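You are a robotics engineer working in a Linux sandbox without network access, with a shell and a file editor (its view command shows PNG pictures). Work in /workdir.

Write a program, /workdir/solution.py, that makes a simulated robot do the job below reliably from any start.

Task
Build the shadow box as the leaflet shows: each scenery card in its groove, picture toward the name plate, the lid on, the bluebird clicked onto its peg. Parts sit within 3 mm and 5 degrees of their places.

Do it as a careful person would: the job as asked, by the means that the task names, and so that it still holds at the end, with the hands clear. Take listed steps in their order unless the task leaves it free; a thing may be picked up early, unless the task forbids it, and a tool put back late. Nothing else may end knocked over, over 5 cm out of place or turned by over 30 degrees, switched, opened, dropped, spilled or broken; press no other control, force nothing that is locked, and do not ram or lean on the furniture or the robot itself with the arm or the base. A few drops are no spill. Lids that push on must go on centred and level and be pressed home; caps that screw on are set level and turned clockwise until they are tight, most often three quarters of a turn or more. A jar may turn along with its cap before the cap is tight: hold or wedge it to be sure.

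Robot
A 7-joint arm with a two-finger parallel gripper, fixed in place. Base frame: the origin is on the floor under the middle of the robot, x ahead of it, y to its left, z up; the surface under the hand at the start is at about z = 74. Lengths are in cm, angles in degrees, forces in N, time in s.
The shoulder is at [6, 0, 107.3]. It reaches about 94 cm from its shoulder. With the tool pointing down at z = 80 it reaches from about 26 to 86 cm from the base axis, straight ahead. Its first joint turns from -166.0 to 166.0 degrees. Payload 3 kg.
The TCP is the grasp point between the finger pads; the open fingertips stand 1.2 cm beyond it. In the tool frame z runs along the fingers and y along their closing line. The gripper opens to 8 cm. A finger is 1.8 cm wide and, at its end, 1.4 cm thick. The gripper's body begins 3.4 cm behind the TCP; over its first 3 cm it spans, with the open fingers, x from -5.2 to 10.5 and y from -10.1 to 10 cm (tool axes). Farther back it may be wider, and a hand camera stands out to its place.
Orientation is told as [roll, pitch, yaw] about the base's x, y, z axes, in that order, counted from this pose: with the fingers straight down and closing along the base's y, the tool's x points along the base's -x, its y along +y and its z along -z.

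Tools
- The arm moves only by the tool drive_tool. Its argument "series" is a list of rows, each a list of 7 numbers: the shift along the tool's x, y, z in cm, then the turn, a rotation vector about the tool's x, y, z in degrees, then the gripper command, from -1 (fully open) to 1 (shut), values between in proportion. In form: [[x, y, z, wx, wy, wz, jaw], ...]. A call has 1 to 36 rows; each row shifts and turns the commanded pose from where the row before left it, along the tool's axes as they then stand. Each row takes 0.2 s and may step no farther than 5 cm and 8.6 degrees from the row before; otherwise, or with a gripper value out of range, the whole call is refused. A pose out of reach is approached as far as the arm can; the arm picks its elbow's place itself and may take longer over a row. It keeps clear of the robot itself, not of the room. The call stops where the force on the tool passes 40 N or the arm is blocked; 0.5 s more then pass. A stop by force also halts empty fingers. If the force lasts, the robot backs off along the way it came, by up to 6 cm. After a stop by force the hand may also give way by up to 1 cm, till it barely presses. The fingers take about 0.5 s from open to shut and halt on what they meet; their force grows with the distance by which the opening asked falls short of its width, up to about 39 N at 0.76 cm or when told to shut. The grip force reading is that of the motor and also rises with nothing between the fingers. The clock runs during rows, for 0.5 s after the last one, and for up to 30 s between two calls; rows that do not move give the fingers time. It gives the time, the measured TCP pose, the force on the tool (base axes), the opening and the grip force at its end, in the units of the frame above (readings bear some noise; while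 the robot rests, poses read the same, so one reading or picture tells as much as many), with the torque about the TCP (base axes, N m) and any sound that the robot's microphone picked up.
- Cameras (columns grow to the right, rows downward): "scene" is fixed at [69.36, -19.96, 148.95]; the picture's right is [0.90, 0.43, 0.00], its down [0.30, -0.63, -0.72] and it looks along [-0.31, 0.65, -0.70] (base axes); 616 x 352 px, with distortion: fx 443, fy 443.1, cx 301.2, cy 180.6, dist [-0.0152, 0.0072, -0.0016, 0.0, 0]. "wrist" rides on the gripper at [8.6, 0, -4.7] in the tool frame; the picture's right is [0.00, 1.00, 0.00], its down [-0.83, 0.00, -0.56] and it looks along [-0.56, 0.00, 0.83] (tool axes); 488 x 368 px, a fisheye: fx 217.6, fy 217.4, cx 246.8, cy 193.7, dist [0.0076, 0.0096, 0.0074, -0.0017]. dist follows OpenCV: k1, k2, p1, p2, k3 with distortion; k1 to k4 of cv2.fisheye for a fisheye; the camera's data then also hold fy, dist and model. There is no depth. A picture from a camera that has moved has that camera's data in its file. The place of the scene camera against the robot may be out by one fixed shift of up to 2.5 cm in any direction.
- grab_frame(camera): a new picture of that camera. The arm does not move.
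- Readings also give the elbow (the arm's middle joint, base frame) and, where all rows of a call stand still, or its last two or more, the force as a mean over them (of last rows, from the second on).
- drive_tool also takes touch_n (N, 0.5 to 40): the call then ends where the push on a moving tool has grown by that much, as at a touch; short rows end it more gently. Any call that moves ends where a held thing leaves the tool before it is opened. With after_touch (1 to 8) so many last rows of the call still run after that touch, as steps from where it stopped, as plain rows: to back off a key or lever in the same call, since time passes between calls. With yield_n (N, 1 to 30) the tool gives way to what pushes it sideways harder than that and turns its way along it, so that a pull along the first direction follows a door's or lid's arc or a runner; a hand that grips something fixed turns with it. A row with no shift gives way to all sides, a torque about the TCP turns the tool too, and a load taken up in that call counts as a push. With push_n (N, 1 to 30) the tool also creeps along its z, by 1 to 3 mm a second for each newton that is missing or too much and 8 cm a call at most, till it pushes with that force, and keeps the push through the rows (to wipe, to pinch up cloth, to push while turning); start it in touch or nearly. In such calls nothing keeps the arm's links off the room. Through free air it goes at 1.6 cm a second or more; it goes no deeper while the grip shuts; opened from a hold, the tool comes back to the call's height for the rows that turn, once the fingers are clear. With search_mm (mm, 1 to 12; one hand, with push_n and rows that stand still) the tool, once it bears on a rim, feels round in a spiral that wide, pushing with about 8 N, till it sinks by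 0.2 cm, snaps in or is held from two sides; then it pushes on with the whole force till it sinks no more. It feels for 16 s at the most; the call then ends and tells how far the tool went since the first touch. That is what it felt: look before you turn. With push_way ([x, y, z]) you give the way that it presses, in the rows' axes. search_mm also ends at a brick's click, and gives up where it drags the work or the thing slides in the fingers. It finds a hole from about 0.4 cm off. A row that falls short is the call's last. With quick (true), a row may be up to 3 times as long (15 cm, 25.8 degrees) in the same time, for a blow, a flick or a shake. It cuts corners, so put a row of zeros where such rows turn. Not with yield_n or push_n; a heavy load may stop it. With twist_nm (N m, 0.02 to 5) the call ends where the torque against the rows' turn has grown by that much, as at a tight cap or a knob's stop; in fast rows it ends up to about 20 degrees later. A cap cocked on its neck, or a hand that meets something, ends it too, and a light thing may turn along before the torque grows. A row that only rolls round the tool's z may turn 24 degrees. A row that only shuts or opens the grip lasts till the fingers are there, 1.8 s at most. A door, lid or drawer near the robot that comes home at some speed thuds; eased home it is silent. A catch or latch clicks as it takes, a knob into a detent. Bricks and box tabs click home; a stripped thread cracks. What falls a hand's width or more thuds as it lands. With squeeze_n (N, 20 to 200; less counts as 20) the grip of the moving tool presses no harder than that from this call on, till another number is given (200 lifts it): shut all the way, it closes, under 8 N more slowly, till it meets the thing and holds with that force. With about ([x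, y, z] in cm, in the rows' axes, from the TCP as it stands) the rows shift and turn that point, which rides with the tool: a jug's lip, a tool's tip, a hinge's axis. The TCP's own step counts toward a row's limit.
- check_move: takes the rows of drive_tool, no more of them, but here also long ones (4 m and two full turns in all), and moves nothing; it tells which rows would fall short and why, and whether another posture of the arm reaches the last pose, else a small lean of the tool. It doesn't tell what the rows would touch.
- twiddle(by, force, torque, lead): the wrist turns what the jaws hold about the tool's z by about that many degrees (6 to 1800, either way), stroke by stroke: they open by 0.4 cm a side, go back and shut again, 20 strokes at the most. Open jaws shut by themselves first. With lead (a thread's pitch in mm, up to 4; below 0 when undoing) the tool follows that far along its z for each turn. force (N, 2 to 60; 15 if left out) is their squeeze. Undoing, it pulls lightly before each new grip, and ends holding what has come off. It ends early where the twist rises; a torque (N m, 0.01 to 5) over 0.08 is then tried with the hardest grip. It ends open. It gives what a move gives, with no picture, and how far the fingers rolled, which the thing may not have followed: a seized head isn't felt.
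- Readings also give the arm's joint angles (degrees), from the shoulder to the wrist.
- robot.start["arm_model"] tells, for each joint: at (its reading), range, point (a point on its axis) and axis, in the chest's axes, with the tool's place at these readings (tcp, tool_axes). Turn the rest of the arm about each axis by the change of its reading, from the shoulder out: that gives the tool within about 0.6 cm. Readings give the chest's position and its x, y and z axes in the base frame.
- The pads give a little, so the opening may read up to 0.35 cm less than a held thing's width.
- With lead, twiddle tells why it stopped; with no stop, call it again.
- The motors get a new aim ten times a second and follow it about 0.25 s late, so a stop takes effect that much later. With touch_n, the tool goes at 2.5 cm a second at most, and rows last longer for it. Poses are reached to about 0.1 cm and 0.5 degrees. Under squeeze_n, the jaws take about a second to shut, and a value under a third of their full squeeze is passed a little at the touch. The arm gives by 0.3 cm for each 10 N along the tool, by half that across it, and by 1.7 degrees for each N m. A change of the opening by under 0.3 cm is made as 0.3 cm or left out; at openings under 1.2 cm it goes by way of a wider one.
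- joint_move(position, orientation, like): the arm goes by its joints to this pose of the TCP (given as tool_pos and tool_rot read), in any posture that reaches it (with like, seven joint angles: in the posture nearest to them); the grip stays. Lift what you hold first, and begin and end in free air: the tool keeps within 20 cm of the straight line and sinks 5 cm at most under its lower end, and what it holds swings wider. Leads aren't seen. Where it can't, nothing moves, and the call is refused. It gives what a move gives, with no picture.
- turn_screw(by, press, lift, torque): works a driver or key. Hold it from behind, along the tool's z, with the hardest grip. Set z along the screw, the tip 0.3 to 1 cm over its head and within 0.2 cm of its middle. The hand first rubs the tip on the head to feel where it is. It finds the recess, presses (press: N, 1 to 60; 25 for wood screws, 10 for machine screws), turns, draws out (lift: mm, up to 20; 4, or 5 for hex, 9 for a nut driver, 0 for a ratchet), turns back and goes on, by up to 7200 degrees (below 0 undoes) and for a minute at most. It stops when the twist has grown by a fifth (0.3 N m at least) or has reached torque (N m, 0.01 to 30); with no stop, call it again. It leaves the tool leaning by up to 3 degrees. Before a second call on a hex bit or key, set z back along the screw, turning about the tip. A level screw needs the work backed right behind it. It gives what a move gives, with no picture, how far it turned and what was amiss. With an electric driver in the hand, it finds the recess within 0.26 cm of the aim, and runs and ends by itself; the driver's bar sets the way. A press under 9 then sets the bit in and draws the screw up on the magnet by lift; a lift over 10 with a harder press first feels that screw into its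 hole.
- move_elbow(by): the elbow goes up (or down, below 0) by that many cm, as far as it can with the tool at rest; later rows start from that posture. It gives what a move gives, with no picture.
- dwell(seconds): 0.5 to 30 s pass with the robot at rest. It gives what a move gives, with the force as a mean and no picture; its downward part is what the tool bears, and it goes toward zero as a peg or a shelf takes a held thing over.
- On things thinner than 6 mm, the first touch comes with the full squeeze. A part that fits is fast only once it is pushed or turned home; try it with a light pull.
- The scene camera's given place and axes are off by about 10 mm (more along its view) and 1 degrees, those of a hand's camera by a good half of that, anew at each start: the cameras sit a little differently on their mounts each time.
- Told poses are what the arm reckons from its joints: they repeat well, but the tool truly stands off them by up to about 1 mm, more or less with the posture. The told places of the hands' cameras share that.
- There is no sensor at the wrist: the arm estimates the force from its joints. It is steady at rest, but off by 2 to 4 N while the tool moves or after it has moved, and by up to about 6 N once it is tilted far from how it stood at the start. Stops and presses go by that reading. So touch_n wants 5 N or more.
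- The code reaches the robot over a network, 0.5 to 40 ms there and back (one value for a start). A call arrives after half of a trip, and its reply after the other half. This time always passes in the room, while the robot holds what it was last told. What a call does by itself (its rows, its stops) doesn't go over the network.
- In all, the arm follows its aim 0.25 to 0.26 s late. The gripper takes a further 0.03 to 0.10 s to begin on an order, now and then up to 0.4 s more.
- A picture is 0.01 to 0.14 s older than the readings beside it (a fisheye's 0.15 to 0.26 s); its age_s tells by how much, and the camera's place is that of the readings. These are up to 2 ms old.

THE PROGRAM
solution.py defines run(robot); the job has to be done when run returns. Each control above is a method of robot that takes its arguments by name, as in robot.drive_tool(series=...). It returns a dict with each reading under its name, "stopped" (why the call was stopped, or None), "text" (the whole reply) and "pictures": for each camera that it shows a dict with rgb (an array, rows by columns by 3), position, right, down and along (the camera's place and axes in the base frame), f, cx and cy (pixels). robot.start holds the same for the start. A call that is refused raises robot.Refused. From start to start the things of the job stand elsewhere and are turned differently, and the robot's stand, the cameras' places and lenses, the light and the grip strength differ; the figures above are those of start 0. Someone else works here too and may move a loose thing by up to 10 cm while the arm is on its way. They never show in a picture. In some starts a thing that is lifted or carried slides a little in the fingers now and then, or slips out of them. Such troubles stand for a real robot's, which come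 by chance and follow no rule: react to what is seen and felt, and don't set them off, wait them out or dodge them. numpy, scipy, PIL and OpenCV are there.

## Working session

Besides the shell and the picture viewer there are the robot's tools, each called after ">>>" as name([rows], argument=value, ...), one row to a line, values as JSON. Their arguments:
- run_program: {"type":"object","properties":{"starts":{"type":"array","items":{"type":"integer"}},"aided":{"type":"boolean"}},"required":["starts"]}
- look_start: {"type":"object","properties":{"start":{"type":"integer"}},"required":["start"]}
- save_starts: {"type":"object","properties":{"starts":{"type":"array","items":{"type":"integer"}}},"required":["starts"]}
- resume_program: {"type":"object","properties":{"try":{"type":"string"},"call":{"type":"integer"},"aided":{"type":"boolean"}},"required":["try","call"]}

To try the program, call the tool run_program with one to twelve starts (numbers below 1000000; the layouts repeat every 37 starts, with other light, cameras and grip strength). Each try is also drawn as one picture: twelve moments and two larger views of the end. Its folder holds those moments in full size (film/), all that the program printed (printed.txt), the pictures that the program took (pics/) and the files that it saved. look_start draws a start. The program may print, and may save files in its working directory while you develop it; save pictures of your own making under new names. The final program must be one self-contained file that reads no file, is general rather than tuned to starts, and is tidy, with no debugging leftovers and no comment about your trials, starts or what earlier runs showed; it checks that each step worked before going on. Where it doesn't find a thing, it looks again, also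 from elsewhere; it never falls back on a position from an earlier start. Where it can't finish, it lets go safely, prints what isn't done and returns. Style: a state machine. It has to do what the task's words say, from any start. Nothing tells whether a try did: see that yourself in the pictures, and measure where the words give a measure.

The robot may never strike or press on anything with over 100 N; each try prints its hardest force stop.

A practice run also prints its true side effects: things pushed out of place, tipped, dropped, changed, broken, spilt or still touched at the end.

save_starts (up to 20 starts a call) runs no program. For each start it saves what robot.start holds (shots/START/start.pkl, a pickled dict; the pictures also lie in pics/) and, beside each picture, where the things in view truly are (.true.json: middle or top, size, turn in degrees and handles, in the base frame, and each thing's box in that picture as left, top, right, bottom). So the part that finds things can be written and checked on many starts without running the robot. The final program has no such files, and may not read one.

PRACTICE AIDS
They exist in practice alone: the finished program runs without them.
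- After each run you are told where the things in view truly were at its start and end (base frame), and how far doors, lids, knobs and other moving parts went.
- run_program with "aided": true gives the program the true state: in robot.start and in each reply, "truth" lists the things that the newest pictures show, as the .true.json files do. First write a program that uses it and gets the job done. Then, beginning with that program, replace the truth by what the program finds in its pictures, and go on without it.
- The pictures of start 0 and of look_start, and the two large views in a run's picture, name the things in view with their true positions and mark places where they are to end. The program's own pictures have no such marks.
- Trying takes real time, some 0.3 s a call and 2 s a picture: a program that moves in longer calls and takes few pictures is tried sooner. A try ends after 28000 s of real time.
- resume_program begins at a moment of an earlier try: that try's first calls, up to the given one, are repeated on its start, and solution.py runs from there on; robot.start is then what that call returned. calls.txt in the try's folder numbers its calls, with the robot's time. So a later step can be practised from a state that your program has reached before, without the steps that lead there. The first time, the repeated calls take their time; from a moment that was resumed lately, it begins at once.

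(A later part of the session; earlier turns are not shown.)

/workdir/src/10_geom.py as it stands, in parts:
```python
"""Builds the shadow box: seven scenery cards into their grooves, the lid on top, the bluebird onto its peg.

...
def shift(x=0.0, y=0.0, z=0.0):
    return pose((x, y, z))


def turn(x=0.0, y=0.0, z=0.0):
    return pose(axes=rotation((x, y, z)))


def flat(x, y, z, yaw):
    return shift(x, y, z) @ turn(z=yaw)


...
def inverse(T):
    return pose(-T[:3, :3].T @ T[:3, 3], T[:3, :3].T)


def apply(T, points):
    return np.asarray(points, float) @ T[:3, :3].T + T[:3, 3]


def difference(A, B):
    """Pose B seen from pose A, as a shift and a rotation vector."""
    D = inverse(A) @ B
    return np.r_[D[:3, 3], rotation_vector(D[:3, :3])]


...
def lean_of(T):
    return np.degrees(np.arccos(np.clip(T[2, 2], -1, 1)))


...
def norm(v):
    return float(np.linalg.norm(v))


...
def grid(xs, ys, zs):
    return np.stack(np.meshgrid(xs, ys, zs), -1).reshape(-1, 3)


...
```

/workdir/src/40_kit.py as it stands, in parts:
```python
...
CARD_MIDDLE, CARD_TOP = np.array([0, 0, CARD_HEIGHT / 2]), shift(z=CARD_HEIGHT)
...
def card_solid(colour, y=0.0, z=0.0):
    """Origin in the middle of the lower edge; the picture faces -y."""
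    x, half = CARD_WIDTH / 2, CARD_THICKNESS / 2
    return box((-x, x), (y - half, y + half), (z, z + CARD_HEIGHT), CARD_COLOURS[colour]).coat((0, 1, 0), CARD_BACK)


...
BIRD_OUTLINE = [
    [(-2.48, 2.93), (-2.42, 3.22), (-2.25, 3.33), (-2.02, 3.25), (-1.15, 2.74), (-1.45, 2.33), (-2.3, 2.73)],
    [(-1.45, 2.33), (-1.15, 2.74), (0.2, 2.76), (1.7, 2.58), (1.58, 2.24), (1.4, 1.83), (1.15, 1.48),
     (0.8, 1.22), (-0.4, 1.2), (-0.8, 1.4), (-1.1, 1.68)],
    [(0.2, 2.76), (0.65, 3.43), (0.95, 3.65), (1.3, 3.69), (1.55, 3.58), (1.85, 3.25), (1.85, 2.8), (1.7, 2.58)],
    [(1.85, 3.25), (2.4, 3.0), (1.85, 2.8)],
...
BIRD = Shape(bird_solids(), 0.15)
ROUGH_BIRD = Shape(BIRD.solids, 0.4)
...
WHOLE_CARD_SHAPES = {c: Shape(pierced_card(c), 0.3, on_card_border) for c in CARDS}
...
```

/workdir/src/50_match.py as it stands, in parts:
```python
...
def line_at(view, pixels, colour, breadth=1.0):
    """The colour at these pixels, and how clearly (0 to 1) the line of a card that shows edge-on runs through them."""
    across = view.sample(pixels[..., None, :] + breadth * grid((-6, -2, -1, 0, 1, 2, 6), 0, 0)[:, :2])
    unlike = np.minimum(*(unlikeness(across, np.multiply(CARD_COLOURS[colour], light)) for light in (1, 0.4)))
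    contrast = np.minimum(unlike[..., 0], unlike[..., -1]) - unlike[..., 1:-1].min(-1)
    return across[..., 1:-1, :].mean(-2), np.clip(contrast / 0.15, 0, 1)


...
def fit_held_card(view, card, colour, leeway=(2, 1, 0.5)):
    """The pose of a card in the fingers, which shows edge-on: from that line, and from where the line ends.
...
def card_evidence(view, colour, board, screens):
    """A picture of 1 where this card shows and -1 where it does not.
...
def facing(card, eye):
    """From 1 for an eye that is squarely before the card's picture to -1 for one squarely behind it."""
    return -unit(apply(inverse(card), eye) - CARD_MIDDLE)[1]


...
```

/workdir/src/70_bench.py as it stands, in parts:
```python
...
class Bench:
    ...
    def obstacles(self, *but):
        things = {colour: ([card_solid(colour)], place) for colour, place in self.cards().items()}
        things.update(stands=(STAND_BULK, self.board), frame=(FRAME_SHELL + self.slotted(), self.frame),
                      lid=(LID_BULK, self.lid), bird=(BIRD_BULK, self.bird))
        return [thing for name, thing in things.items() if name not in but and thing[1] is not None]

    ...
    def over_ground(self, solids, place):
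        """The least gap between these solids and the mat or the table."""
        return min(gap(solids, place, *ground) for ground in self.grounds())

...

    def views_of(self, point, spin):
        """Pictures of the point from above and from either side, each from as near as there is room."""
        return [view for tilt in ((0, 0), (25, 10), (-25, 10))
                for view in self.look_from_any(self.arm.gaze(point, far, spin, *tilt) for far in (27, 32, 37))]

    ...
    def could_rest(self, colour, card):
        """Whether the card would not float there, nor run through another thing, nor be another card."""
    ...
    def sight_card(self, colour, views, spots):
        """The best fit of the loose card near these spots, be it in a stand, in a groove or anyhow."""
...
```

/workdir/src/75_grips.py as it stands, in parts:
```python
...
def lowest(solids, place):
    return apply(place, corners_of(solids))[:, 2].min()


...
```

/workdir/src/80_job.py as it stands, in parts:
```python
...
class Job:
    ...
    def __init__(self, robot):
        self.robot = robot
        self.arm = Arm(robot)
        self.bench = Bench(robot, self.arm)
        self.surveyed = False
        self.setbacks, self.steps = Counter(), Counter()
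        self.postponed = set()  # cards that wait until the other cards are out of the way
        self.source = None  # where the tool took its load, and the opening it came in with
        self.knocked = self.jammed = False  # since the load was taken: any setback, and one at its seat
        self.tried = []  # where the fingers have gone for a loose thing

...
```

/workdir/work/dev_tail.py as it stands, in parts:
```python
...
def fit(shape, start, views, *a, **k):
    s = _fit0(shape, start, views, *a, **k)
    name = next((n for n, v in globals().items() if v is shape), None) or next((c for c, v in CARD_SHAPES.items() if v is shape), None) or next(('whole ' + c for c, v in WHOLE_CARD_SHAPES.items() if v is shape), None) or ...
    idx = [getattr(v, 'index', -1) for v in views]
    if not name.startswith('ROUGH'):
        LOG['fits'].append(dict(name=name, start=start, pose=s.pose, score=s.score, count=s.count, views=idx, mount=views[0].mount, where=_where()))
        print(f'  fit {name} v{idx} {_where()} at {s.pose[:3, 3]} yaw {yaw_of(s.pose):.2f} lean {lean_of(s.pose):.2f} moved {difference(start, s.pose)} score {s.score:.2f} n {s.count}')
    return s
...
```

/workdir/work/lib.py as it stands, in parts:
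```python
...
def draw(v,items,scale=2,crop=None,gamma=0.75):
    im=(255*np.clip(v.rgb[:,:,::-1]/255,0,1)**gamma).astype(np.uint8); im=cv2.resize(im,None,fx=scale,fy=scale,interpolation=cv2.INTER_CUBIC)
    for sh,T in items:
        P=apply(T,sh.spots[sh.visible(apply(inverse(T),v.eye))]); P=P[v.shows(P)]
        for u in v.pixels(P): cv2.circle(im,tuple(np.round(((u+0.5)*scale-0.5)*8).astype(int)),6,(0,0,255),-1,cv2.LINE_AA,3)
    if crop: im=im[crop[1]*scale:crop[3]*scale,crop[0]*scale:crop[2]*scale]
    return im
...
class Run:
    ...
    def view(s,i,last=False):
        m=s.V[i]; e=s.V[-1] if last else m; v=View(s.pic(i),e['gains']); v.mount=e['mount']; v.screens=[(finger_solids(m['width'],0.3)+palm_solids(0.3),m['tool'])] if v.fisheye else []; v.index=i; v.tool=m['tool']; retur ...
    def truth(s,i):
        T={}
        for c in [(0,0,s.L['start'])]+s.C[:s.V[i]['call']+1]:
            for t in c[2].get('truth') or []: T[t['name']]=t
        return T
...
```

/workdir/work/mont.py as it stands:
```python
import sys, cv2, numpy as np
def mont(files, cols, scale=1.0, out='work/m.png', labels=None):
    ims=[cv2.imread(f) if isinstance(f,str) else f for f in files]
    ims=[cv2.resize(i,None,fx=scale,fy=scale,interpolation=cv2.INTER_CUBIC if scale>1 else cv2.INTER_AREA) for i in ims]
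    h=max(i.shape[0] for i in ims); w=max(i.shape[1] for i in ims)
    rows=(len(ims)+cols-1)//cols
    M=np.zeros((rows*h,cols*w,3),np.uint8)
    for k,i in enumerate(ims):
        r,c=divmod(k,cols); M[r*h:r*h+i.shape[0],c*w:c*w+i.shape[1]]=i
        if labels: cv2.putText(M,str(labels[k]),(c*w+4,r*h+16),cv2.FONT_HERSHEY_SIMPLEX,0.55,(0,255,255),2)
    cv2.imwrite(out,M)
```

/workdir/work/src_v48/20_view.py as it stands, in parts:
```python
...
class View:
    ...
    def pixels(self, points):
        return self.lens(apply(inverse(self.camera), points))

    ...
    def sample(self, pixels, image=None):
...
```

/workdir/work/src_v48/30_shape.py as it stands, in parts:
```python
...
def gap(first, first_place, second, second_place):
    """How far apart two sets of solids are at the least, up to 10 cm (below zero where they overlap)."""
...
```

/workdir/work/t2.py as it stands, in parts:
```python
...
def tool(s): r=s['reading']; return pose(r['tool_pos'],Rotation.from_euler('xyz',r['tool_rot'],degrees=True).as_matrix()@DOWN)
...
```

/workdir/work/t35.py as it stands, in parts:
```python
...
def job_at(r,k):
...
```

View /workdir/work/a.png

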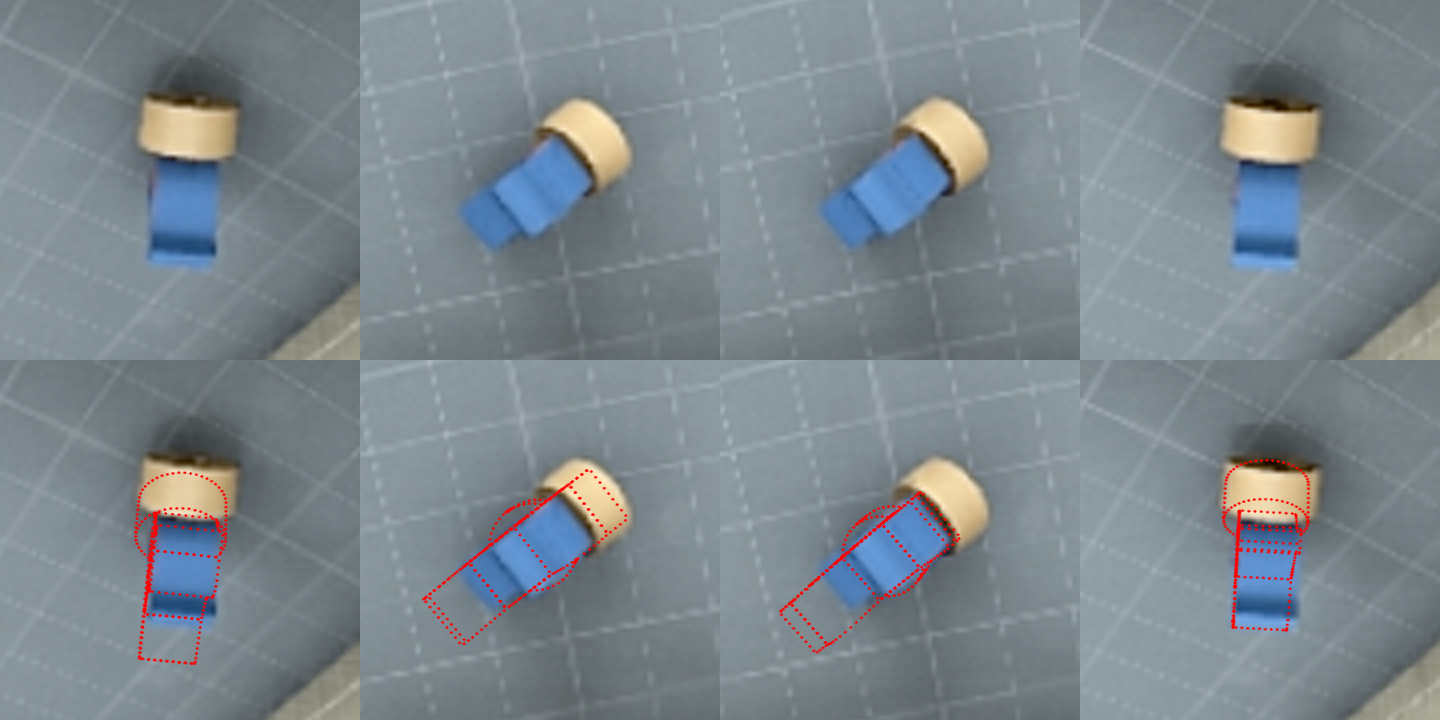

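```bash
cd /workdir
cat > work/t83.py <<'E'
from lib import *
r=Run('052_start2065')
for pair in ((62,63),(75,76)):
    vs=[r.view(i) for i in pair]
    mid=np.array([55.5,30.75,77.2]); t=time.time()
    starts=[flat(*mid,yaw)@turn(y=p)@shift(z=-2.2) for yaw in range(0,360,20) for p in range(60,301,30)]
    lee=(0.5,0.5,0.5,12,12,12)
    rough=sorted((fit(ROUGH_BIRD,s,vs,lee,(8,5,3)) for s in starts),key=lambda s:-s.score)
    for s in rough[:5]:
        s2=fit(BIRD,s.pose,vs,lee,(5,3,2,2)); P=s2.pose
        print(pair,round(s.score,2),round(s2.score,2),P[:3,3],'up in bird',P[2,:3],'lowest',lowest(BIRD.solids,P).round(2))
    print(time.time()-t)
print(BIRD_OUTLINE)
E
cd work; python3 t83.py; cat t35.py; grep -n "fit whole" ../runs/052_start2064/trace.txt | awk '{print $5,$6,$7}' | uniq -c
```

```text
(62, 63) 0.79 0.82 [54.93 29.06 75.86] up in bird [ 0.9  -0.01  0.43] lowest 74.87
(62, 63) 0.77 0.81 [54.93 29.07 75.85] up in bird [ 0.9  -0.01  0.44] lowest 74.86
(62, 63) 0.75 0.8 [54.92 29.07 75.85] up in bird [ 0.9  -0.02  0.44] lowest 74.87
(62, 63) 0.75 0.81 [54.92 29.07 75.86] up in bird [ 0.9  -0.02  0.44] lowest 74.88
(62, 63) 0.73 0.81 [54.92 29.07 75.86] up in bird [ 0.9  -0.02  0.44] lowest 74.87
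3.3364624977111816
(75, 76) 0.77 0.75 [54.93 29.06 75.98] up in bird [0.9  0.   0.44] lowest 74.99
(75, 76) 0.71 0.73 [54.94 29.07 75.98] up in bird [0.89 0.   0.45] lowest 75.0
(75, 76) 0.69 0.69 [54.96 29.14 75.97] up in bird [ 0.86 -0.    0.51] lowest 75.02
(75, 76) 0.66 0.75 [54.94 29.06 75.98] up in bird [0.9  0.   0.44] lowest 74.99
(75, 76) 0.65 0.75 [54.94 29.06 75.97] up in bird [0.9  0.   0.44] lowest 74.98
3.294996500015259
[[(-2.48, 2.93), (-2.42, 3.22), (-2.25, 3.33), (-2.02, 3.25), (-1.15, 2.74), (-1.45, 2.33), (-2.3, 2.73)], [(-1.45, 2.33), (-1.15, 2.74), (0.2, 2.76), (1.7, 2.58), (1.58, 2.24), (1.4, 1.83), (1.15, 1.48), (0.8, 1.22), (-0.4, 1.2), (-0.8, 1.4), (-1.1, 1.68)], [(0.2, 2.76), (0.65, 3.43), (0.95, 3.65), (1.3, 3.69), (1.55, 3.58), (1.85, 3.25), (1.85, 2.8), (1.7, 2.58)], [(1.85, 3.25), (2.4, 3.0), (1.85, 2.8)]]
from t34 import *
def job_at(r,k):
    name,n,blob=r.L['states'][k]; snap=pickle.loads(blob)
    job=Job.__new__(Job); arm=Arm.__new__(Arm); bench=Bench.__new__(Bench)
    vars(job).update({'tried':[],'jammed':False,**snap['job']},arm=arm,bench=bench); vars(arm).update(snap['arm'],reading=[c[2] for c in r.C[:n] if 'joint angles' in c[2]][-1]); vars(bench).update(snap['bench'],arm=arm)
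    L=snap['load']; bench.load=[] if not L else [card_solid(L)] if L in CARDS else LID.solids if L=='lid' else BIRD.solids
    if getattr(bench,'table',None) is None:
        V=[r.view(i,True) for i in range(3)]; b=bench.board; bench.board=r.V[11]['board']; bench.find_table(V); bench.board=b
    arm.manages=lambda poses: True
    return job
if __name__=='__main__':
    for name in ('024_start6','024_start12','024_start13','024_start0'):
        r=Run(name); a=[]
        for n,k,out,w in r.C:
            if n=='drive_tool':
                J,A=joints(r,out['joint angles']); T=tool_of(out); x,y,_=apply(inverse(T),J[0]+20*UP); c=apply(inverse(T),J[5]+4*A[5]); a.append(wrap(np.degrees(np.arctan2(c[1],c[0])-np.arctan2(y,x))))
        print(name,np.percentile(a,[0,5,50,95,100]))
        k=[s[0] for s in r.L['states']].index('pinch_bird'); job=job_at(r,k); arm,bench=job.arm,job.bench
        print(' bird',apply(inverse(bench.board),bench.bird[:3,3]),yaw_of(bench.bird),lean_of(bench.bird))
        for g in bird_pinches(bench.bird,bench.board):
            if standing(g.held) is not None:
                print('  ',round(g.cost,1),round(lean_of(g.tool@FLIP)),'room',np.round([bench.room(whole_hand(g.opening),shift(z=z)@g.tool,'bird') for z in (0,5,10)],1),'roll',round(arm.roll(g.tool)),'stretch',round(arm.stretch(g.tool)))
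        n=r.L['states'][k][1]
        for c in r.C[n:n+4]:
            if c[0]=='check_move': print('  ',c[2]['text'][:250])
     18 v[41, 42, 43]
     66 v[44, 45, 46]
     44 v[47, 48] fit_loose_card<sight_card<close_sighting
     32 v[47, 48, 49]
     18 v[53, 54, 55]
     66 v[56, 57, 58]
     18 v[59, 60, 61]
     18 v[65, 66, 67]
     66 v[68, 69, 70]
     20 v[71, 72, 73]
     18 v[89, 90, 91]
     18 v[95, 96, 97]
     18 v[101, 102, 103]
```

```bash
cd /workdir/work; cat > t84.py <<'E'
from t35 import *
r=Run('052_start2064')
job=job_at(r,23); b=job.bench
print('before',apply(b.fallen['green'],CARD_MIDDLE),lean_of(b.fallen['green']))
ims=[]
for idx in ([41,42,43],[53,54,55],[59,60,61],[56,57,58]):
    F=sorted((f for f in r.F if list(f['views'])==idx and f['name'].startswith('whole')),key=lambda f:-f['score'])
    for f in F[:3]:
        P=f['pose']; body=[card_solid('green')]
        print(idx,round(f['score'],2),apply(P,CARD_MIDDLE),round(lean_of(P)),b.could_rest('green',P),'ground %.2f'%b.over_ground(body,P),'gaps',np.round([gap(body,P,*t) for t in b.obstacles('green')],1))
    ims+= [draw(r.view(i),[(WHOLE_CARD_SHAPES['green'],F[0]['pose'])],1) for i in idx]
mont(ims,3,0.9,'/workdir/work/a.png',['']*12)
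E
python3 t84.py; sed -n '/^def fit_loose_card/,/^def /p' ../src/50_match.py; sed -n '/    def obstacles/,/    def hand_room/p' ../src/70_bench.py
```

```text
before [59.9  23.06 79.87] 0.0
[41, 42, 43] 0.46 [82.38  2.54 73.7 ] 89 False ground -1.43 gaps [10.  10.  10.  10.  10.  10.   9.1]
[41, 42, 43] 0.46 [82.4   2.55 73.64] 89 False ground -1.54 gaps [10.  10.  10.  10.  10.  10.   9.1]
[41, 42, 43] 0.45 [77.02 11.77 74.13] 78 False ground -1.13 gaps [10.  10.  10.  10.  10.   4.2  1.8]
[53, 54, 55] 0.37 [51.9  37.06 86.58] 79 False ground 7.52 gaps [10.  10.   7.9 10.  -3.4 10.  10. ]
[53, 54, 55] 0.35 [80.63 43.73 80.15] 91 True ground -0.38 gaps [10.  10.  10.  10.  10.   4.4 10. ]
[53, 54, 55] 0.35 [51.94 37.06 86.39] 100 False ground 7.29 gaps [10.  10.   8.  10.  -3.6 10.  10. ]
[59, 60, 61] 0.51 [66.65 23.14 73.81] 107 False ground -1.87 gaps [10.  10.  10.  10.   9.6  1.3  2. ]
[59, 60, 61] 0.51 [66.65 23.14 73.82] 107 False ground -1.80 gaps [10.  10.  10.  10.   9.6  1.3  2. ]
[59, 60, 61] 0.51 [66.65 23.14 73.81] 107 False ground -1.82 gaps [10.  10.  10.  10.   9.6  1.3  2. ]
[56, 57, 58] 0.91 [66.82 23.17 76.05] 78 True ground 0.07 gaps [10.  10.  10.  10.   9.7 -0.1  2. ]
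[56, 57, 58] 0.91 [66.82 23.17 76.05] 78 True ground 0.07 gaps [10.  10.  10.  10.   9.7 -0.1  2. ]
[56, 57, 58] 0.91 [66.82 23.17 76.05] 78 True ground 0.08 gaps [10.  10.  10.  10.   9.7 -0.1  2. ]
def fit_loose_card(colour, start, before, views, screens):
    for _ in range(2):
        start = right_way_round(colour, start, before, views, screens)
        seen = fit(WHOLE_CARD_SHAPES[colour], start, views, (1, 1, 1, 8, 8, 8), (6, 4, 3, 2, 2), screens)
        start = seen.pose
    return seen._replace(score=seen.score * min(seen.count / 300, 1))
    def obstacles(self, *but):
        things = {colour: ([card_solid(colour)], place) for colour, place in self.cards().items()}
        things.update(stands=(STAND_BULK, self.board), frame=(FRAME_SHELL + self.slotted(), self.frame),
                      lid=(LID_BULK, self.lid), bird=(BIRD_BULK, self.bird))
        return [thing for name, thing in things.items() if name not in but and thing[1] is not None]

    def slotted(self):
        """The cards that are in the frame, in its axes."""
        return [card_solid(colour, y, FRAME_FLOOR) for colour, y in zip(CARDS, GROOVES) if colour in self.placed]

    def grounds(self):
        return [(BOARD_SLAB, self.board), (TABLE_TOP, self.table)]

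    def over_ground(self, solids, place):
        """The least gap between these solids and the mat or the table."""
        return min(gap(solids, place, *ground) for ground in self.grounds())

    def room(self, solids, place, *but):
        """The least gap between these solids and the known things."""
        return min(gap(solids, place, *thing) for thing in [*self.obstacles(*but), (KEEP_OUT, self.board)])

    def hand_room(self, width, tool, *but):
```

View /workdir/work/a.png

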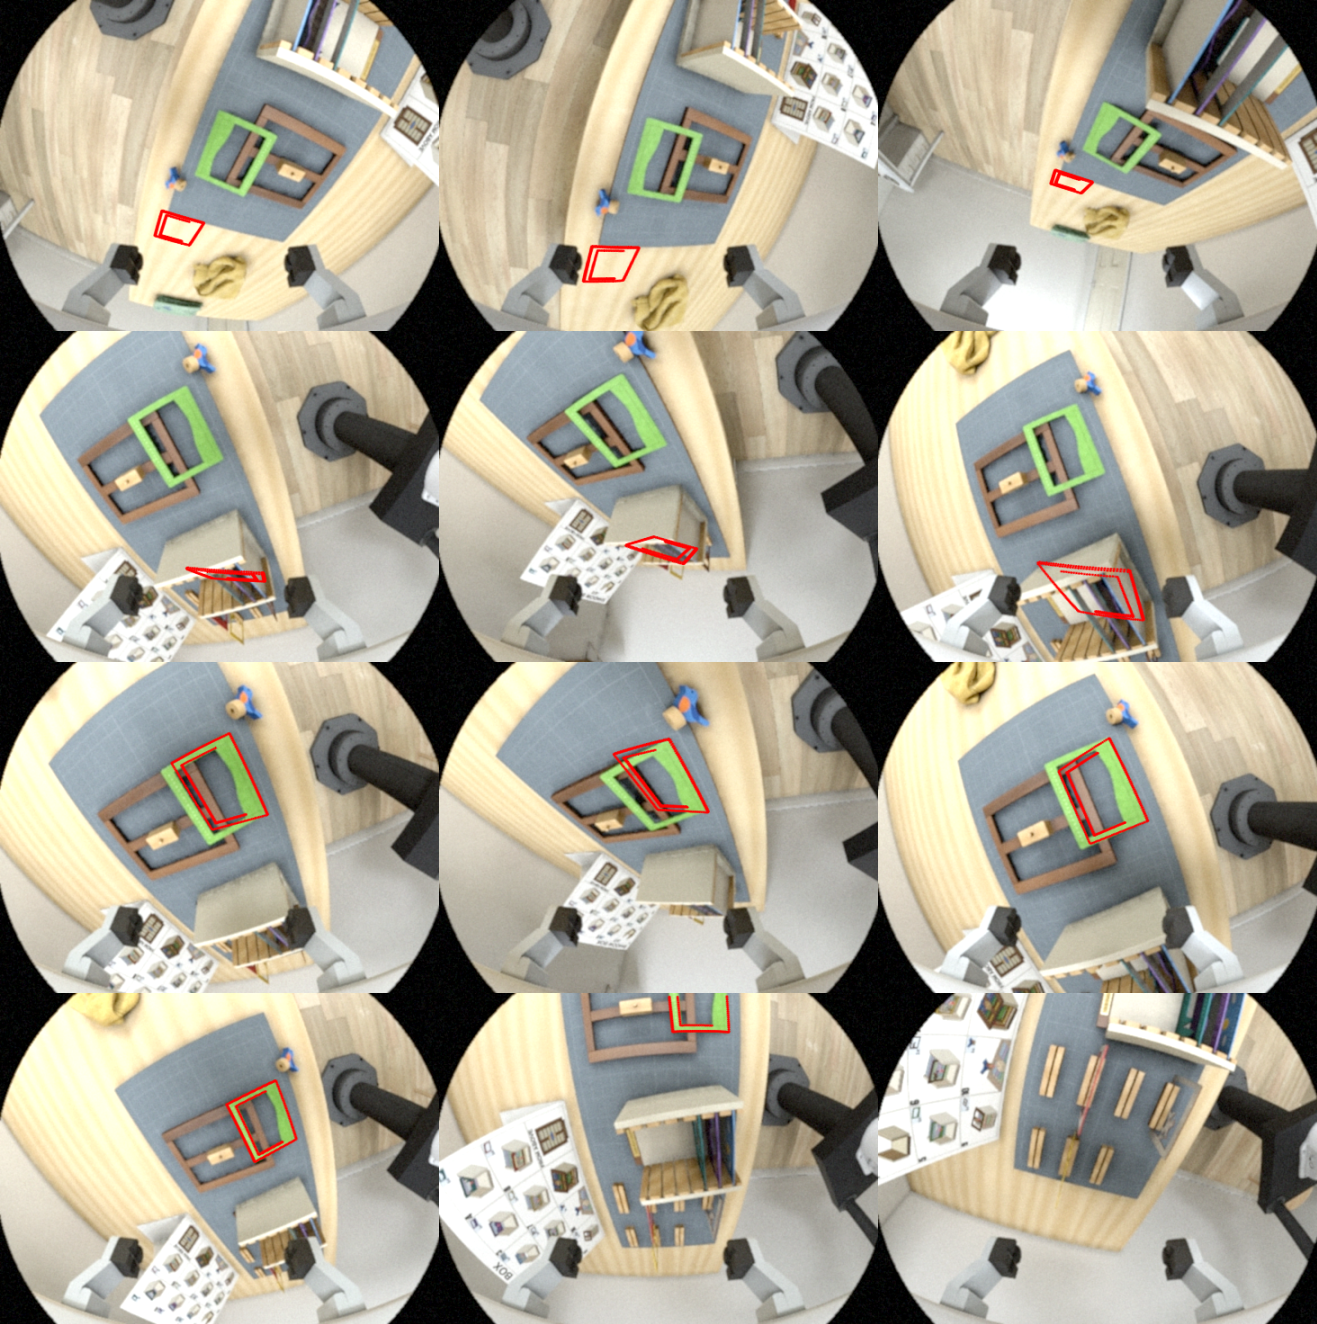

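```bash
cd /workdir/work; grep -n "def unlikeness" -A12 ../src/*.py | cut -d- -f3- | head -16; grep -n "^CARD_COLOURS" -A4 ../src/40_kit.py | cut -c1-150; grep -n "^MAT\|^TABLE,\|CARD_BACK_LIT =\|WALNUT =" ../src/*.py | cut -c1-170; sed -n '/    def balance/,/    def [a-z]*(/p' ../src/70_bench.py | head -24; cat > t85.py <<'E'
from t35 import *
r=Run('052_start2064')
job=job_at(r,23); b=job.bench
P=max((f for f in r.F if list(f['views'])==[56,57,58] and f['name'].startswith('whole')),key=lambda f:f['score'])['pose']
scr=b.obstacles('green','stands','lid','bird'); ims=[]
for i in (41,53,60):
    v=r.view(i); pts=apply(P,np.array([(-6,0,2),(6,0,5),(0,0,1.),(0,0,9.4)]))
    print(v.sample(v.pixels(pts)).round(), 'mat',v.sample(v.pixels(apply(b.board,np.array([(38,5,0.),(14,-10,0)])))).round(), r.V[i]['gains'])
    e=card_evidence(v,'green',b.board,scr); ims+=[cv2.cvtColor(np.uint8(127+127*e),cv2.COLOR_GRAY2BGR)]
mont(ims,3,0.9,'/workdir/work/a.png',['']*12)
E
python3 t85.py
```

```text
../src/20_view.py:96:def unlikeness(rgb, colour):
    return np.linalg.norm(tint(rgb) - tint(colour), axis=-1)

6:CARD_COLOURS = {
7-    "blue": (70, 125, 175), "purple": (105, 60, 145), "teal": (30, 100, 98), "green": (70, 130, 35),
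8-    "brown": (110, 60, 35), "yellow": (200, 165, 35), "red": (160, 35, 35),
9-}
10-CARD_BACK, CARD_BACK_LIT = (150, 138, 122), (195, 190, 178)
../src/40_kit.py:10:CARD_BACK, CARD_BACK_LIT = (150, 138, 122), (195, 190, 178)
../src/40_kit.py:11:MAT, TABLE, WOOD, WALNUT = (100, 112, 120), (220, 192, 135), (195, 160, 105), (115, 78, 58)
    def balance(self, views):
        """Sets the colour gains so that the mat looks as it should."""
        colours = colours_at(views, apply(self.board, grid(np.arange(-40, 41), np.arange(-14, 15), 0)))
        blue = tint(colours) @ (-1, 1, 0)
        gains = MAT / np.median(colours[blue > np.median(blue)], axis=0)
        self.gains = self.gains * gains
        for view in views:
            view.rgb *= np.float32(gains)

    # ---- the board and the cards

    def find_board(self, views):
        rough = search_board(views)
        best = best_of(fit(BOARD, rough @ turn(z=flip), views, (2, 2, 0.01, 0.01, 0.01, 3), (10, 7, 5, 3, 2))
                       for flip in (0, 180))
        best = fit(BOARD, best.pose, views, (2, 2, 0.05, 0.05, 0.05, 3), (14, 10, 7, 5, 3, 2), (), MOUNT_LEEWAY)
        if best.score < 0.3:
            raise Setback("the board is not in sight")
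        self.board, self.mount = upright(best.pose), views[0].mount

    def find_table(self, views):
        """If the table's near edge is not to be made out, the table counts as reaching far toward the robot."""
        seen = search_table_edge(views, self.board, self.obstacles())
        self.table = seen.pose @ shift(y=-30 * (seen.score < 0.16))
[[126. 190.  81.]
 [147. 212. 105.]
 [127. 195.  82.]
 [168. 236. 122.]] mat [[128. 141. 153.]
 [116. 130. 137.]] [1.26 1.3  1.35]
[[132. 198.  83.]
 [159. 232. 108.]
 [120. 183.  73.]
 [177. 251. 132.]] mat [[147. 164. 177.]
 [122. 137. 144.]] [1.26 1.3  1.35]
[[131. 199.  81.]
 [150. 225. 105.]
 [132. 198.  82.]
 [153. 225. 106.]] mat [[135. 153. 163.]
 [114. 130. 141.]] [1.26 1.3  1.35]
```

View /workdir/work/a.png

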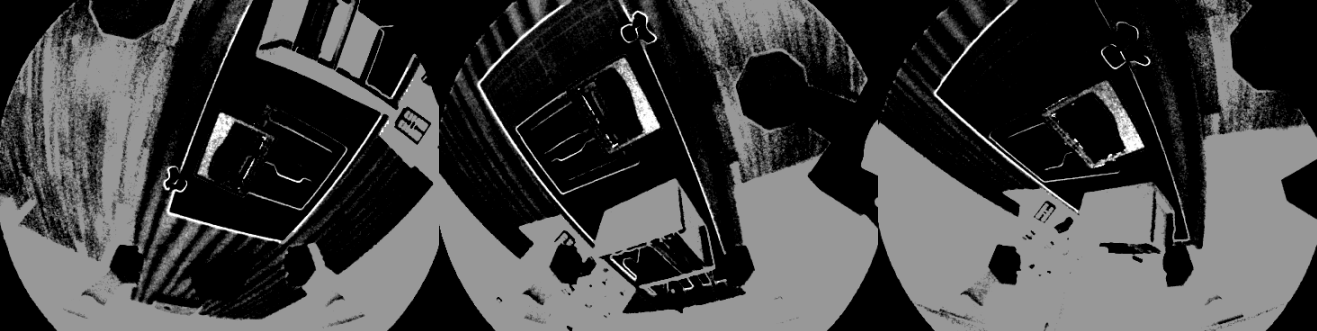

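```bash
cd /workdir/work; sed -n 88,98p ../src/20_view.py; cat t34.py | head -5; cat > t86.py <<'E'
# collect fallen-card search cases -> cases.pkl
from t35 import *
cases=[]
for d in sorted(glob.glob('/workdir/runs/0[2-5]*/log.pkl')):
    name=d.split('/')[3]
    if int(name[:3])<31 or 'find_card' not in open(d[:-7]+'trace.txt').read(): continue
    try: r=Run(name)
    except Exception as e: print(name,'ERR',e); continue
    S=r.L['states']; seen=set(); n=0
    for k,(st,call,blob) in enumerate(S):
        if st!='find_card': continue
        idx=[i for i,m in enumerate(r.V) if m['call']>=call and (k+1==len(S) or m['call']<S[k+1][1]) and 'views_of' in m['where']][:3]
        if len(idx)<2: continue
        try: job=job_at(r,k)
        except Exception as e: print(name,k,'ERR',repr(e)[:60]); continue
        if not hasattr(job,'postponed'): job.postponed=set()
        c=job.part; t=r.truth(idx[-1]).get(c+' scenery card')
        if t is None: continue
        key=(c,tuple(np.round(t['centre'])))
        if key in seen and name!='052_start2064': continue
        seen.add(key); b=job.bench
        if c not in b.fallen: continue
        V=[r.view(i) for i in idx]
        for v in V: v.rgb=np.float16(v.rgb)
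        b.arm=None; b.robot=None
        cases.append((name,k,c,np.array(t['centre']),b,V))
print(len(cases)); import collections; print(collections.Counter(c[2] for c in cases))
pickle.dump(cases,open('cases.pkl','wb'))
E
python3 t86.py 2>&1 | tail -12; ls -la cases.pkl
```

```text
def tint(rgb):
    """Colour as two log ratios and a lightly weighted brightness, so that shade counts little."""
    r, g, b = np.moveaxis(np.log(np.asarray(rgb, np.float32) + 12), -1, 0)
    return np.stack([r - g, b - g, 0.1 * (r + g + b)], -1)


def unlikeness(rgb, colour):
    return np.linalg.norm(tint(rgb) - tint(colour), axis=-1)

from lib import *
def joints(r,q):
    M=r.L['start']['arm_model']; P=np.array(M['point'],float); A=np.array(M['axis'],float); T=np.eye(4); out=[]; ax=[]
    for k in range(7):
        out.append(apply(T,P[k])+r.L['start']['chest position']); ax.append(T[:3,:3]@A[k])
50
Counter({'blue': 32, 'green': 12, 'red': 2, 'purple': 2, 'brown': 1, 'teal': 1})
-rw-r--r-- 1 agent agent 151412670 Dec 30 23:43 cases.pkl
```

```bash
cd /workdir/work; cat > t87.py <<'E'
# run sight_card on the collected cases
from lib import *
import __main__
cases=pickle.load(open('cases.pkl','rb'))
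part=int(sys.argv[1]); out=[]
for n,(name,k,c,centre,b,V) in enumerate(cases):
    if n%2!=part: continue
    for v in V: v.rgb=np.float32(v.rgb)
    spot=apply(b.fallen[c],CARD_MIDDLE)
    s=b.sight_card(c,V,[spot]); e=norm(apply(s.pose,CARD_MIDDLE)-centre)
    col=''
    if e<0.7 and facing(s.pose,V[0].eye)>0.4:
        pts=apply(s.pose,np.array([(x,0,z) for x in (-6,6) for z in (3,5,7)]+[(x,0,9.5) for x in (-3,0,3)]))
        col=np.median(V[0].sample(V[0].pixels(pts)),axis=0).round()
    print(n,name,k,c,'OK ' if e<0.7 and s.score>.5 else 'BAD',round(e,1),round(s.score,2),'off',round(norm(spot-centre)),'lean',round(lean_of(s.pose)),col,flush=True)
E
(python3 t87.py 0 > o0.txt &  python3 t87.py 1 > o1.txt; wait); sort -n o0.txt o1.txt > old.txt; grep -c OK old.txt; grep "BAD\|\[" old.txt
```

```text
34
0 031_start10 5 blue OK  0.1 0.76 off 6 lean 1 [ 51.  81. 106.]
1 031_start16 17 brown BAD 14.0 0.55 off 15 lean 3 
2 031_start16 26 red BAD 23.0 0.43 off 22 lean 3 
3 031_start29 17 green OK  0.1 0.89 off 5 lean 90 [131. 196.  85.]
4 031_start29 21 green OK  0.1 0.92 off 0 lean 89 [111. 174.  70.]
5 031_start5 5 blue BAD 17.1 0.42 off 6 lean 48 
6 031_start9 27 purple BAD 2.3 0.0 off 2 lean 0 
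7 032_start13 27 red BAD 0.8 0.47 off 0 lean 7 
8 032_start5 6 blue OK  0.1 0.97 off 5 lean 79 [157. 216. 272.]
9 033_start9 6 blue BAD 6.7 0.0 off 7 lean 90 
10 034_start5 11 blue BAD 1.0 0.46 off 1 lean 91 
11 036_start5 2 blue OK  0.1 0.98 off 2 lean 85 [163. 237. 295.]
17 045_start16 5 blue OK  0.2 0.95 off 6 lean 90 [154. 219. 269.]
19 045_start2 5 blue BAD 1.8 0.53 off 5 lean 9 
30 046_start16 5 blue BAD 2.7 0.41 off 7 lean 2 
32 046_start2 26 blue BAD 2.6 0.45 off 5 lean 10 
34 046_start5 17 green OK  0.1 0.77 off 5 lean 107 [ 91. 142.  53.]
35 046_start5 22 green OK  0.1 0.89 off 2 lean 110 [102. 150.  67.]
36 046_start5 26 green OK  0.1 0.81 off 0 lean 90 [124. 183.  81.]
44 052_start2064 23 green BAD 22.2 0.34 off 8 lean 88 
45 052_start2064 25 green BAD 24.9 0.33 off 8 lean 90 
46 052_start2064 27 green BAD 8.0 0.0 off 8 lean 0 
47 052_start2064 40 green BAD 43.3 0.56 off 43 lean 23 
48 052_start2064 45 green BAD 43.3 0.55 off 43 lean 25 
49 052_start2064 50 green BAD 43.3 0.54 off 43 lean 27 
```

```bash
cd /workdir/work; cat > t88.py <<'E'
from t35 import *
r=Run('052_start2064')
job=job_at(r,17); held=job.bench.held
v28=r.view(28); v28.screens=[]
s=fit_held_card(v28,v28.tool@held,'green'); held2=inverse(v28.tool)@s.pose; print(difference(held,held2),s.score)
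for i in (33,37):
  v=r.view(i); v.screens=[]; colour='green'
  for h in (held,held2):
    card=v.tool@h; view=v
    side = np.sign(apply(inverse(card), view.eye)[0])
    pixels = view.pixels(apply(card, grid(side * np.arange(2, 13, 0.25), 0, 0)))
    present = np.maximum(*(line_at(view, pixels, colour, breadth)[1] for breadth in (1, 2.5))) - 0.5
    print(i,''.join('#' if p>0 else '.' for p in present), pixels[[0,-1],1])
    for angle in range(0,46,5):
        seen=fit_held_card(view, card @ CARD_TOP @ turn(y=angle) @ inverse(CARD_TOP), colour, (0.1, 1, 12))
        end = view.pixels(apply(seen.pose, card_solid(colour).corners))[:, 1].min()
        print('  ',angle,round(lean_of(seen.pose)),'score %.2f'%seen.score,'end %.0f'%end,'agree %.2f'%np.mean(present * np.sign(pixels[:, 1] - end)))
E
python3 t88.py | head -24; sed -n '/^def line_at/,/^def fit_held_card/p' ../src/50_match.py; grep -n HELD_CARD_SHAPES -A1 ../src/40_kit.py
```

```text
[ 0.1  -0.02 -0.88 -0.05 -0.02 -0.21] 0.49674854479058833
33 ########.......................###.......... [165.05   3.19]
   0 0 score 0.40 end 102 agree 0.18
   5 5 score 0.47 end 113 agree 0.27
   10 10 score 0.44 end 125 agree 0.33
   15 15 score 0.42 end 136 agree 0.39
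   20 20 score 0.45 end 148 agree 0.37
   25 22 score 0.41 end 153 agree 0.32
   30 30 score 0.50 end 158 agree 0.30
   35 35 score 0.51 end 160 agree 0.28
   40 37 score 0.49 end 161 agree 0.28
   45 37 score 0.46 end 161 agree 0.28
33 #######........................###.......... [158.55   5.24]
   0 0 score 0.42 end 98 agree 0.17
   5 5 score 0.48 end 109 agree 0.25
   10 10 score 0.44 end 120 agree 0.31
   15 15 score 0.52 end 131 agree 0.36
   20 26 score 0.45 end 145 agree 0.36
   25 30 score 0.41 end 147 agree 0.34
   30 30 score 0.42 end 147 agree 0.34
   35 35 score 0.45 end 149 agree 0.32
   40 40 score 0.48 end 153 agree 0.30
   45 40 score 0.51 end 152 agree 0.32
37 #########.......................##.......... [165.04   3.18]
def line_at(view, pixels, colour, breadth=1.0):
    """The colour at these pixels, and how clearly (0 to 1) the line of a card that shows edge-on runs through them."""
    across = view.sample(pixels[..., None, :] + breadth * grid((-6, -2, -1, 0, 1, 2, 6), 0, 0)[:, :2])
    unlike = np.minimum(*(unlikeness(across, np.multiply(CARD_COLOURS[colour], light)) for light in (1, 0.4)))
    contrast = np.minimum(unlike[..., 0], unlike[..., -1]) - unlike[..., 1:-1].min(-1)
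    return across[..., 1:-1, :].mean(-2), np.clip(contrast / 0.15, 0, 1)


def line_end(view, card, colour, corners, inward):
    """Of these places for a corner of a card that shows edge-on, the one at which its line ends; or None."""
    middle = corners[len(corners) // 2]
    scale = norm(np.diff(view.pixels(apply(card, [middle, middle + 0.1 * inward])), axis=0)) / 0.1
    pixels = view.pixels(apply(card, corners[:, None] + np.arange(-5.5, 6)[:, None] / scale * inward))
    line, present = line_at(view, pixels, colour)
    clear = present[:, 7:].mean(1) - present[:, :5].mean(1)
    rough = np.argmax(clear - 0.05 * np.linalg.norm(corners - middle, axis=1))
    step = np.linalg.norm(line[:, 6:8].mean(1) - line[:, 4:6].mean(1), axis=-1)
    near = np.linalg.norm(pixels[:, 6] - pixels[rough, 6], axis=1) < 3
    return corners[np.argmax(step * near)] if clear[rough] > 0.4 else None


def fit_held_card(view, card, colour, leeway=(2, 1, 0.5)):
189:HELD_CARD_SHAPES = {c: Shape([card_solid(c)], 0.2, lambda p: np.abs(p[:, 0]) > 2) for c in CARDS}
```

```bash
cd /workdir/work; cat > t89.py <<'E'
from t35 import *
def cands(view,card,colour):
    side = np.sign(apply(inverse(card), view.eye)[0])
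    pixels = view.pixels(apply(card, grid(side * np.arange(2, 13, 0.25), 0, 0)))
    present = np.maximum(*(line_at(view, pixels, colour, breadth)[1] for breadth in (1, 2.5))) - 0.5
    out=[]
    for angle in range(-40,41,5):
        seen=fit_held_card(view, card @ CARD_TOP @ turn(y=angle) @ inverse(CARD_TOP), colour, (0.1, 1, 12))
        end = view.pixels(apply(seen.pose, card_solid(colour).corners))[:, 1].min()
        out.append((angle,difference(card,seen.pose)@np.r_[0,0,0,card[:3,1]] if 0 else np.degrees(Rotation.from_matrix((inverse(card)@seen.pose)[:3,:3]).as_rotvec()[1]),seen.score,np.mean(present * np.sign(pixels[:, 1] - end))))
    return out
for d in sorted(glob.glob('/workdir/runs/0[3-5]*/trace.txt')):
    name=d.split('/')[3]
    if int(name[:3])<32 or 'does not go into' not in open(d).read(): continue
    r=Run(name); S=r.L['states']; n=0
    for k,(st,call,blob) in enumerate(S):
        if st=='slot_card' and S[k-1][0]=='recover' and n<2:
            job=job_at(r,k); job.postponed=set(); c=job.part
            i=[i for i,m in enumerate(r.V) if m['call']>=call and m['where'].startswith('slot_card')][0]
            v=r.view(i); v.screens=[]; o=cands(v,v.tool@job.bench.held,c); n+=1
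            old=max((x for x in o if x[0]%10==0),key=lambda x:x[2]+x[3]); new=max(o,key=lambda x:0.3*x[2]+x[3])
            t=r.truth(i).get(c+' scenery card',{})
            print(name,k,c,'old %.0f (%.2f)'%old[1:3],'new %.0f (%.2f)'%new[1:3],{k:t[k] for k in t if k in('tilt',)})
E
python3 t89.py
```

```text
033_start12 16 brown old -5 (0.73) new -5 (0.73) {'tilt': 1}
033_start12 23 yellow old -5 (0.57) new -5 (0.57) {'tilt': 1}
033_start7 13 green old -3 (0.81) new -2 (0.81) {'tilt': 0}
033_start7 20 brown old 7 (0.69) new 7 (0.69) {'tilt': 5}
033_start9 10 blue old 3 (0.95) new 3 (0.95) {'tilt': 0}
033_start9 15 purple old -4 (0.94) new -4 (0.94) {'tilt': 1}
037_start22 29 red old 0 (0.56) new 0 (0.56) {'tilt': 3}
037_start22 31 red old 0 (0.58) new 0 (0.58) {'tilt': 3}
046_start7 16 blue old 38 (0.36) new 38 (0.37) {'tilt': 45}
052_start2064 17 green old 20 (0.45) new 15 (0.42) {'tilt': 20}
052_start2064 20 green old 41 (0.64) new 15 (0.45) {'tilt': 20}
```

```bash
cd /workdir/work; cp -r ../src src_v52; sed -n '/    def gaze/,/    def manages/p' ../src/60_arm.py | head -5; sed -n '/    def axes_at/,/^$/p;/    def feel/,/^$/p;/    def slid/,/^$/p' ../src/60_arm.py; sed -n '/    def hand_room/,/    def overview/p' ../src/70_bench.py | head -75; cat dev_tail.py | sed -n '/DROPS/,+14p' | head -50; cat x_drop.py
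```

```text
    def gaze(self, point, distance, spin=0.0, sideways=0.0, outward=0.0):
        """A tool pose in reach from which the wrist camera sees the point."""
        for more in range(0, 45, 5):
            axes = self.axes_at(point, spin, (sideways, -outward - more, 0))
            T = pose(point - axes @ (CAMERA_PLACE + distance * SIGHT_LINE), axes)
    def axes_at(self, point, spin, tilt):
        """Tool axes by their spin and their tilt from straight down, as the shoulder faces the point."""
        return rotation((0, 0, self.azimuth(point))) @ rotation(tilt) @ rotation((0, 0, -spin)) @ DOWN

    def slid(self, target, point=(0, 0, 0)):
        """The present orientation, placed so that a point (in tool axes) is where the target would put it."""
        return pose(apply(target, point) - apply(self.tool, point)) @ self.tool

    def feel(self, *targets, force=8.0, step=0.5):
        """Goes straight to the targets unless something is in the way; tells whether something is.

    def hand_room(self, width, tool, *but):
        """The same for the hand at this opening, with the end of the forearm."""
        knuckles = self.arm.knuckles(tool)
        clear = min(distance_to(solids, apply(inverse(place), knuckles))
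                    for solids, place in [*self.obstacles(), *self.grounds(), (KEEP_OUT, self.board)])
        return min(self.room(whole_hand(width), tool, *but), clear - self.arm.KNUCKLE_RADIUS)

    def route(self, start, target):
        tops = [apply(place, corners_of(solids))[:, 2].max() for solids, place in self.obstacles()]
        hull = np.vstack([corners_of(whole_hand(8)), (0, 0, 3), *(apply(self.held, s.corners) for s in self.load)])
        return self.arm.route(start, target, max(self.board[2, 3] + FRAME_HEIGHT, *tops) + 2.5, hull)

    def go(self, target):
        """Takes the hand and its load to the target, over everything."""
        route = self.route(self.arm.tool, target)
        if self.trespasses(route):
            raise Setback("the way leads too far from the board")
        self.arm.follow(route)

    def untwist(self):
        """Brings a twisted arm back to its usual posture, high over the board's near half."""
        arm, rest = self.arm, apply(self.board, (0, -8, 36))
        if arm.twisted:
            with suppress(Setback):
                arm.rise(max(rest[2] - arm.tool[2, 3], 1))
            if arm.tool[2, 3] < rest[2] - 8:
                raise Setback("the hand does not get clear")
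            arm.swing_to(rest)

    def trespasses(self, route):
        return any(gap(whole_hand(8), T, KEEP_OUT, self.board) < -1 for T in route[len(route) // 3:])

    def can_go(self, *targets):
        starts = [self.arm.tool, *targets]
        route = [T for start, target in zip(starts, targets) for T in self.route(start, target)]
        return not self.trespasses(route) and self.arm.manages(route)

    def mat_spots(self, margin):
        """Places on the mat that are this far inside its edges."""
        x, y = BOARD_LENGTH / 2 - margin, BOARD_WIDTH / 2 - margin
        return [self.board @ pose(point) for point in grid(np.linspace(-x, x, 27), np.linspace(-y, y, 9), 0)]

    # ---- pictures

    def look(self):
        view = View(self.robot.grab_frame(camera="wrist")["pictures"]["wrist"], self.gains)
        self.arm.steady(view.told)
        view.mount, tool = self.mount, self.arm.tool
        view.screens = [(finger_solids(self.arm.width, 0.3) + palm_solids(0.3), tool), (self.load, tool @ self.held)]
        return view

    def look_from(self, target):
        self.go(target)
        return self.look()

    def overview(self, spin):
DROPS = {}
_follow0 = Arm.follow
def _follow(self, poses):
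    job = LOG.get('job'); f = sys._getframe(1); names = []
    while f: names.append(f.f_code.co_name); f = f.f_back
    if job and job.bench.load and 'go' in names and len(poses) > 4 and DROPS.get(job.part) and names[names.index('go') + 1:][:2] != ['give_up']:
        share = DROPS[job.part].pop(0); k = max(1, int(len(poses) * share))
        print('DROP', job.part, share); self.drive(self.rows_through(poses[:k]) + [[0.] * 6 + [0.2 if job.part in CARDS else -1.]] * 4 + self.still(6)); raise Setback('dropped on purpose')
    return _follow0(self, poses)
Arm.follow = _follow
def run(robot):
    import io
    rec = Rec(robot); t0 = time.process_time(); real = sys.stdout; sys.stdout = buf = io.StringIO()
    try:
        if RESUME:
_run1 = run
def run(robot):
    rng = np.random.default_rng(int(abs(sum(robot.start['tool_pos']) * 1000)))
    for c in rng.choice(CARDS[1:], 3, replace=False): DROPS[str(c)] = [float(rng.uniform(0.25, 0.9))]
    print(DROPS); _run1(robot)
```

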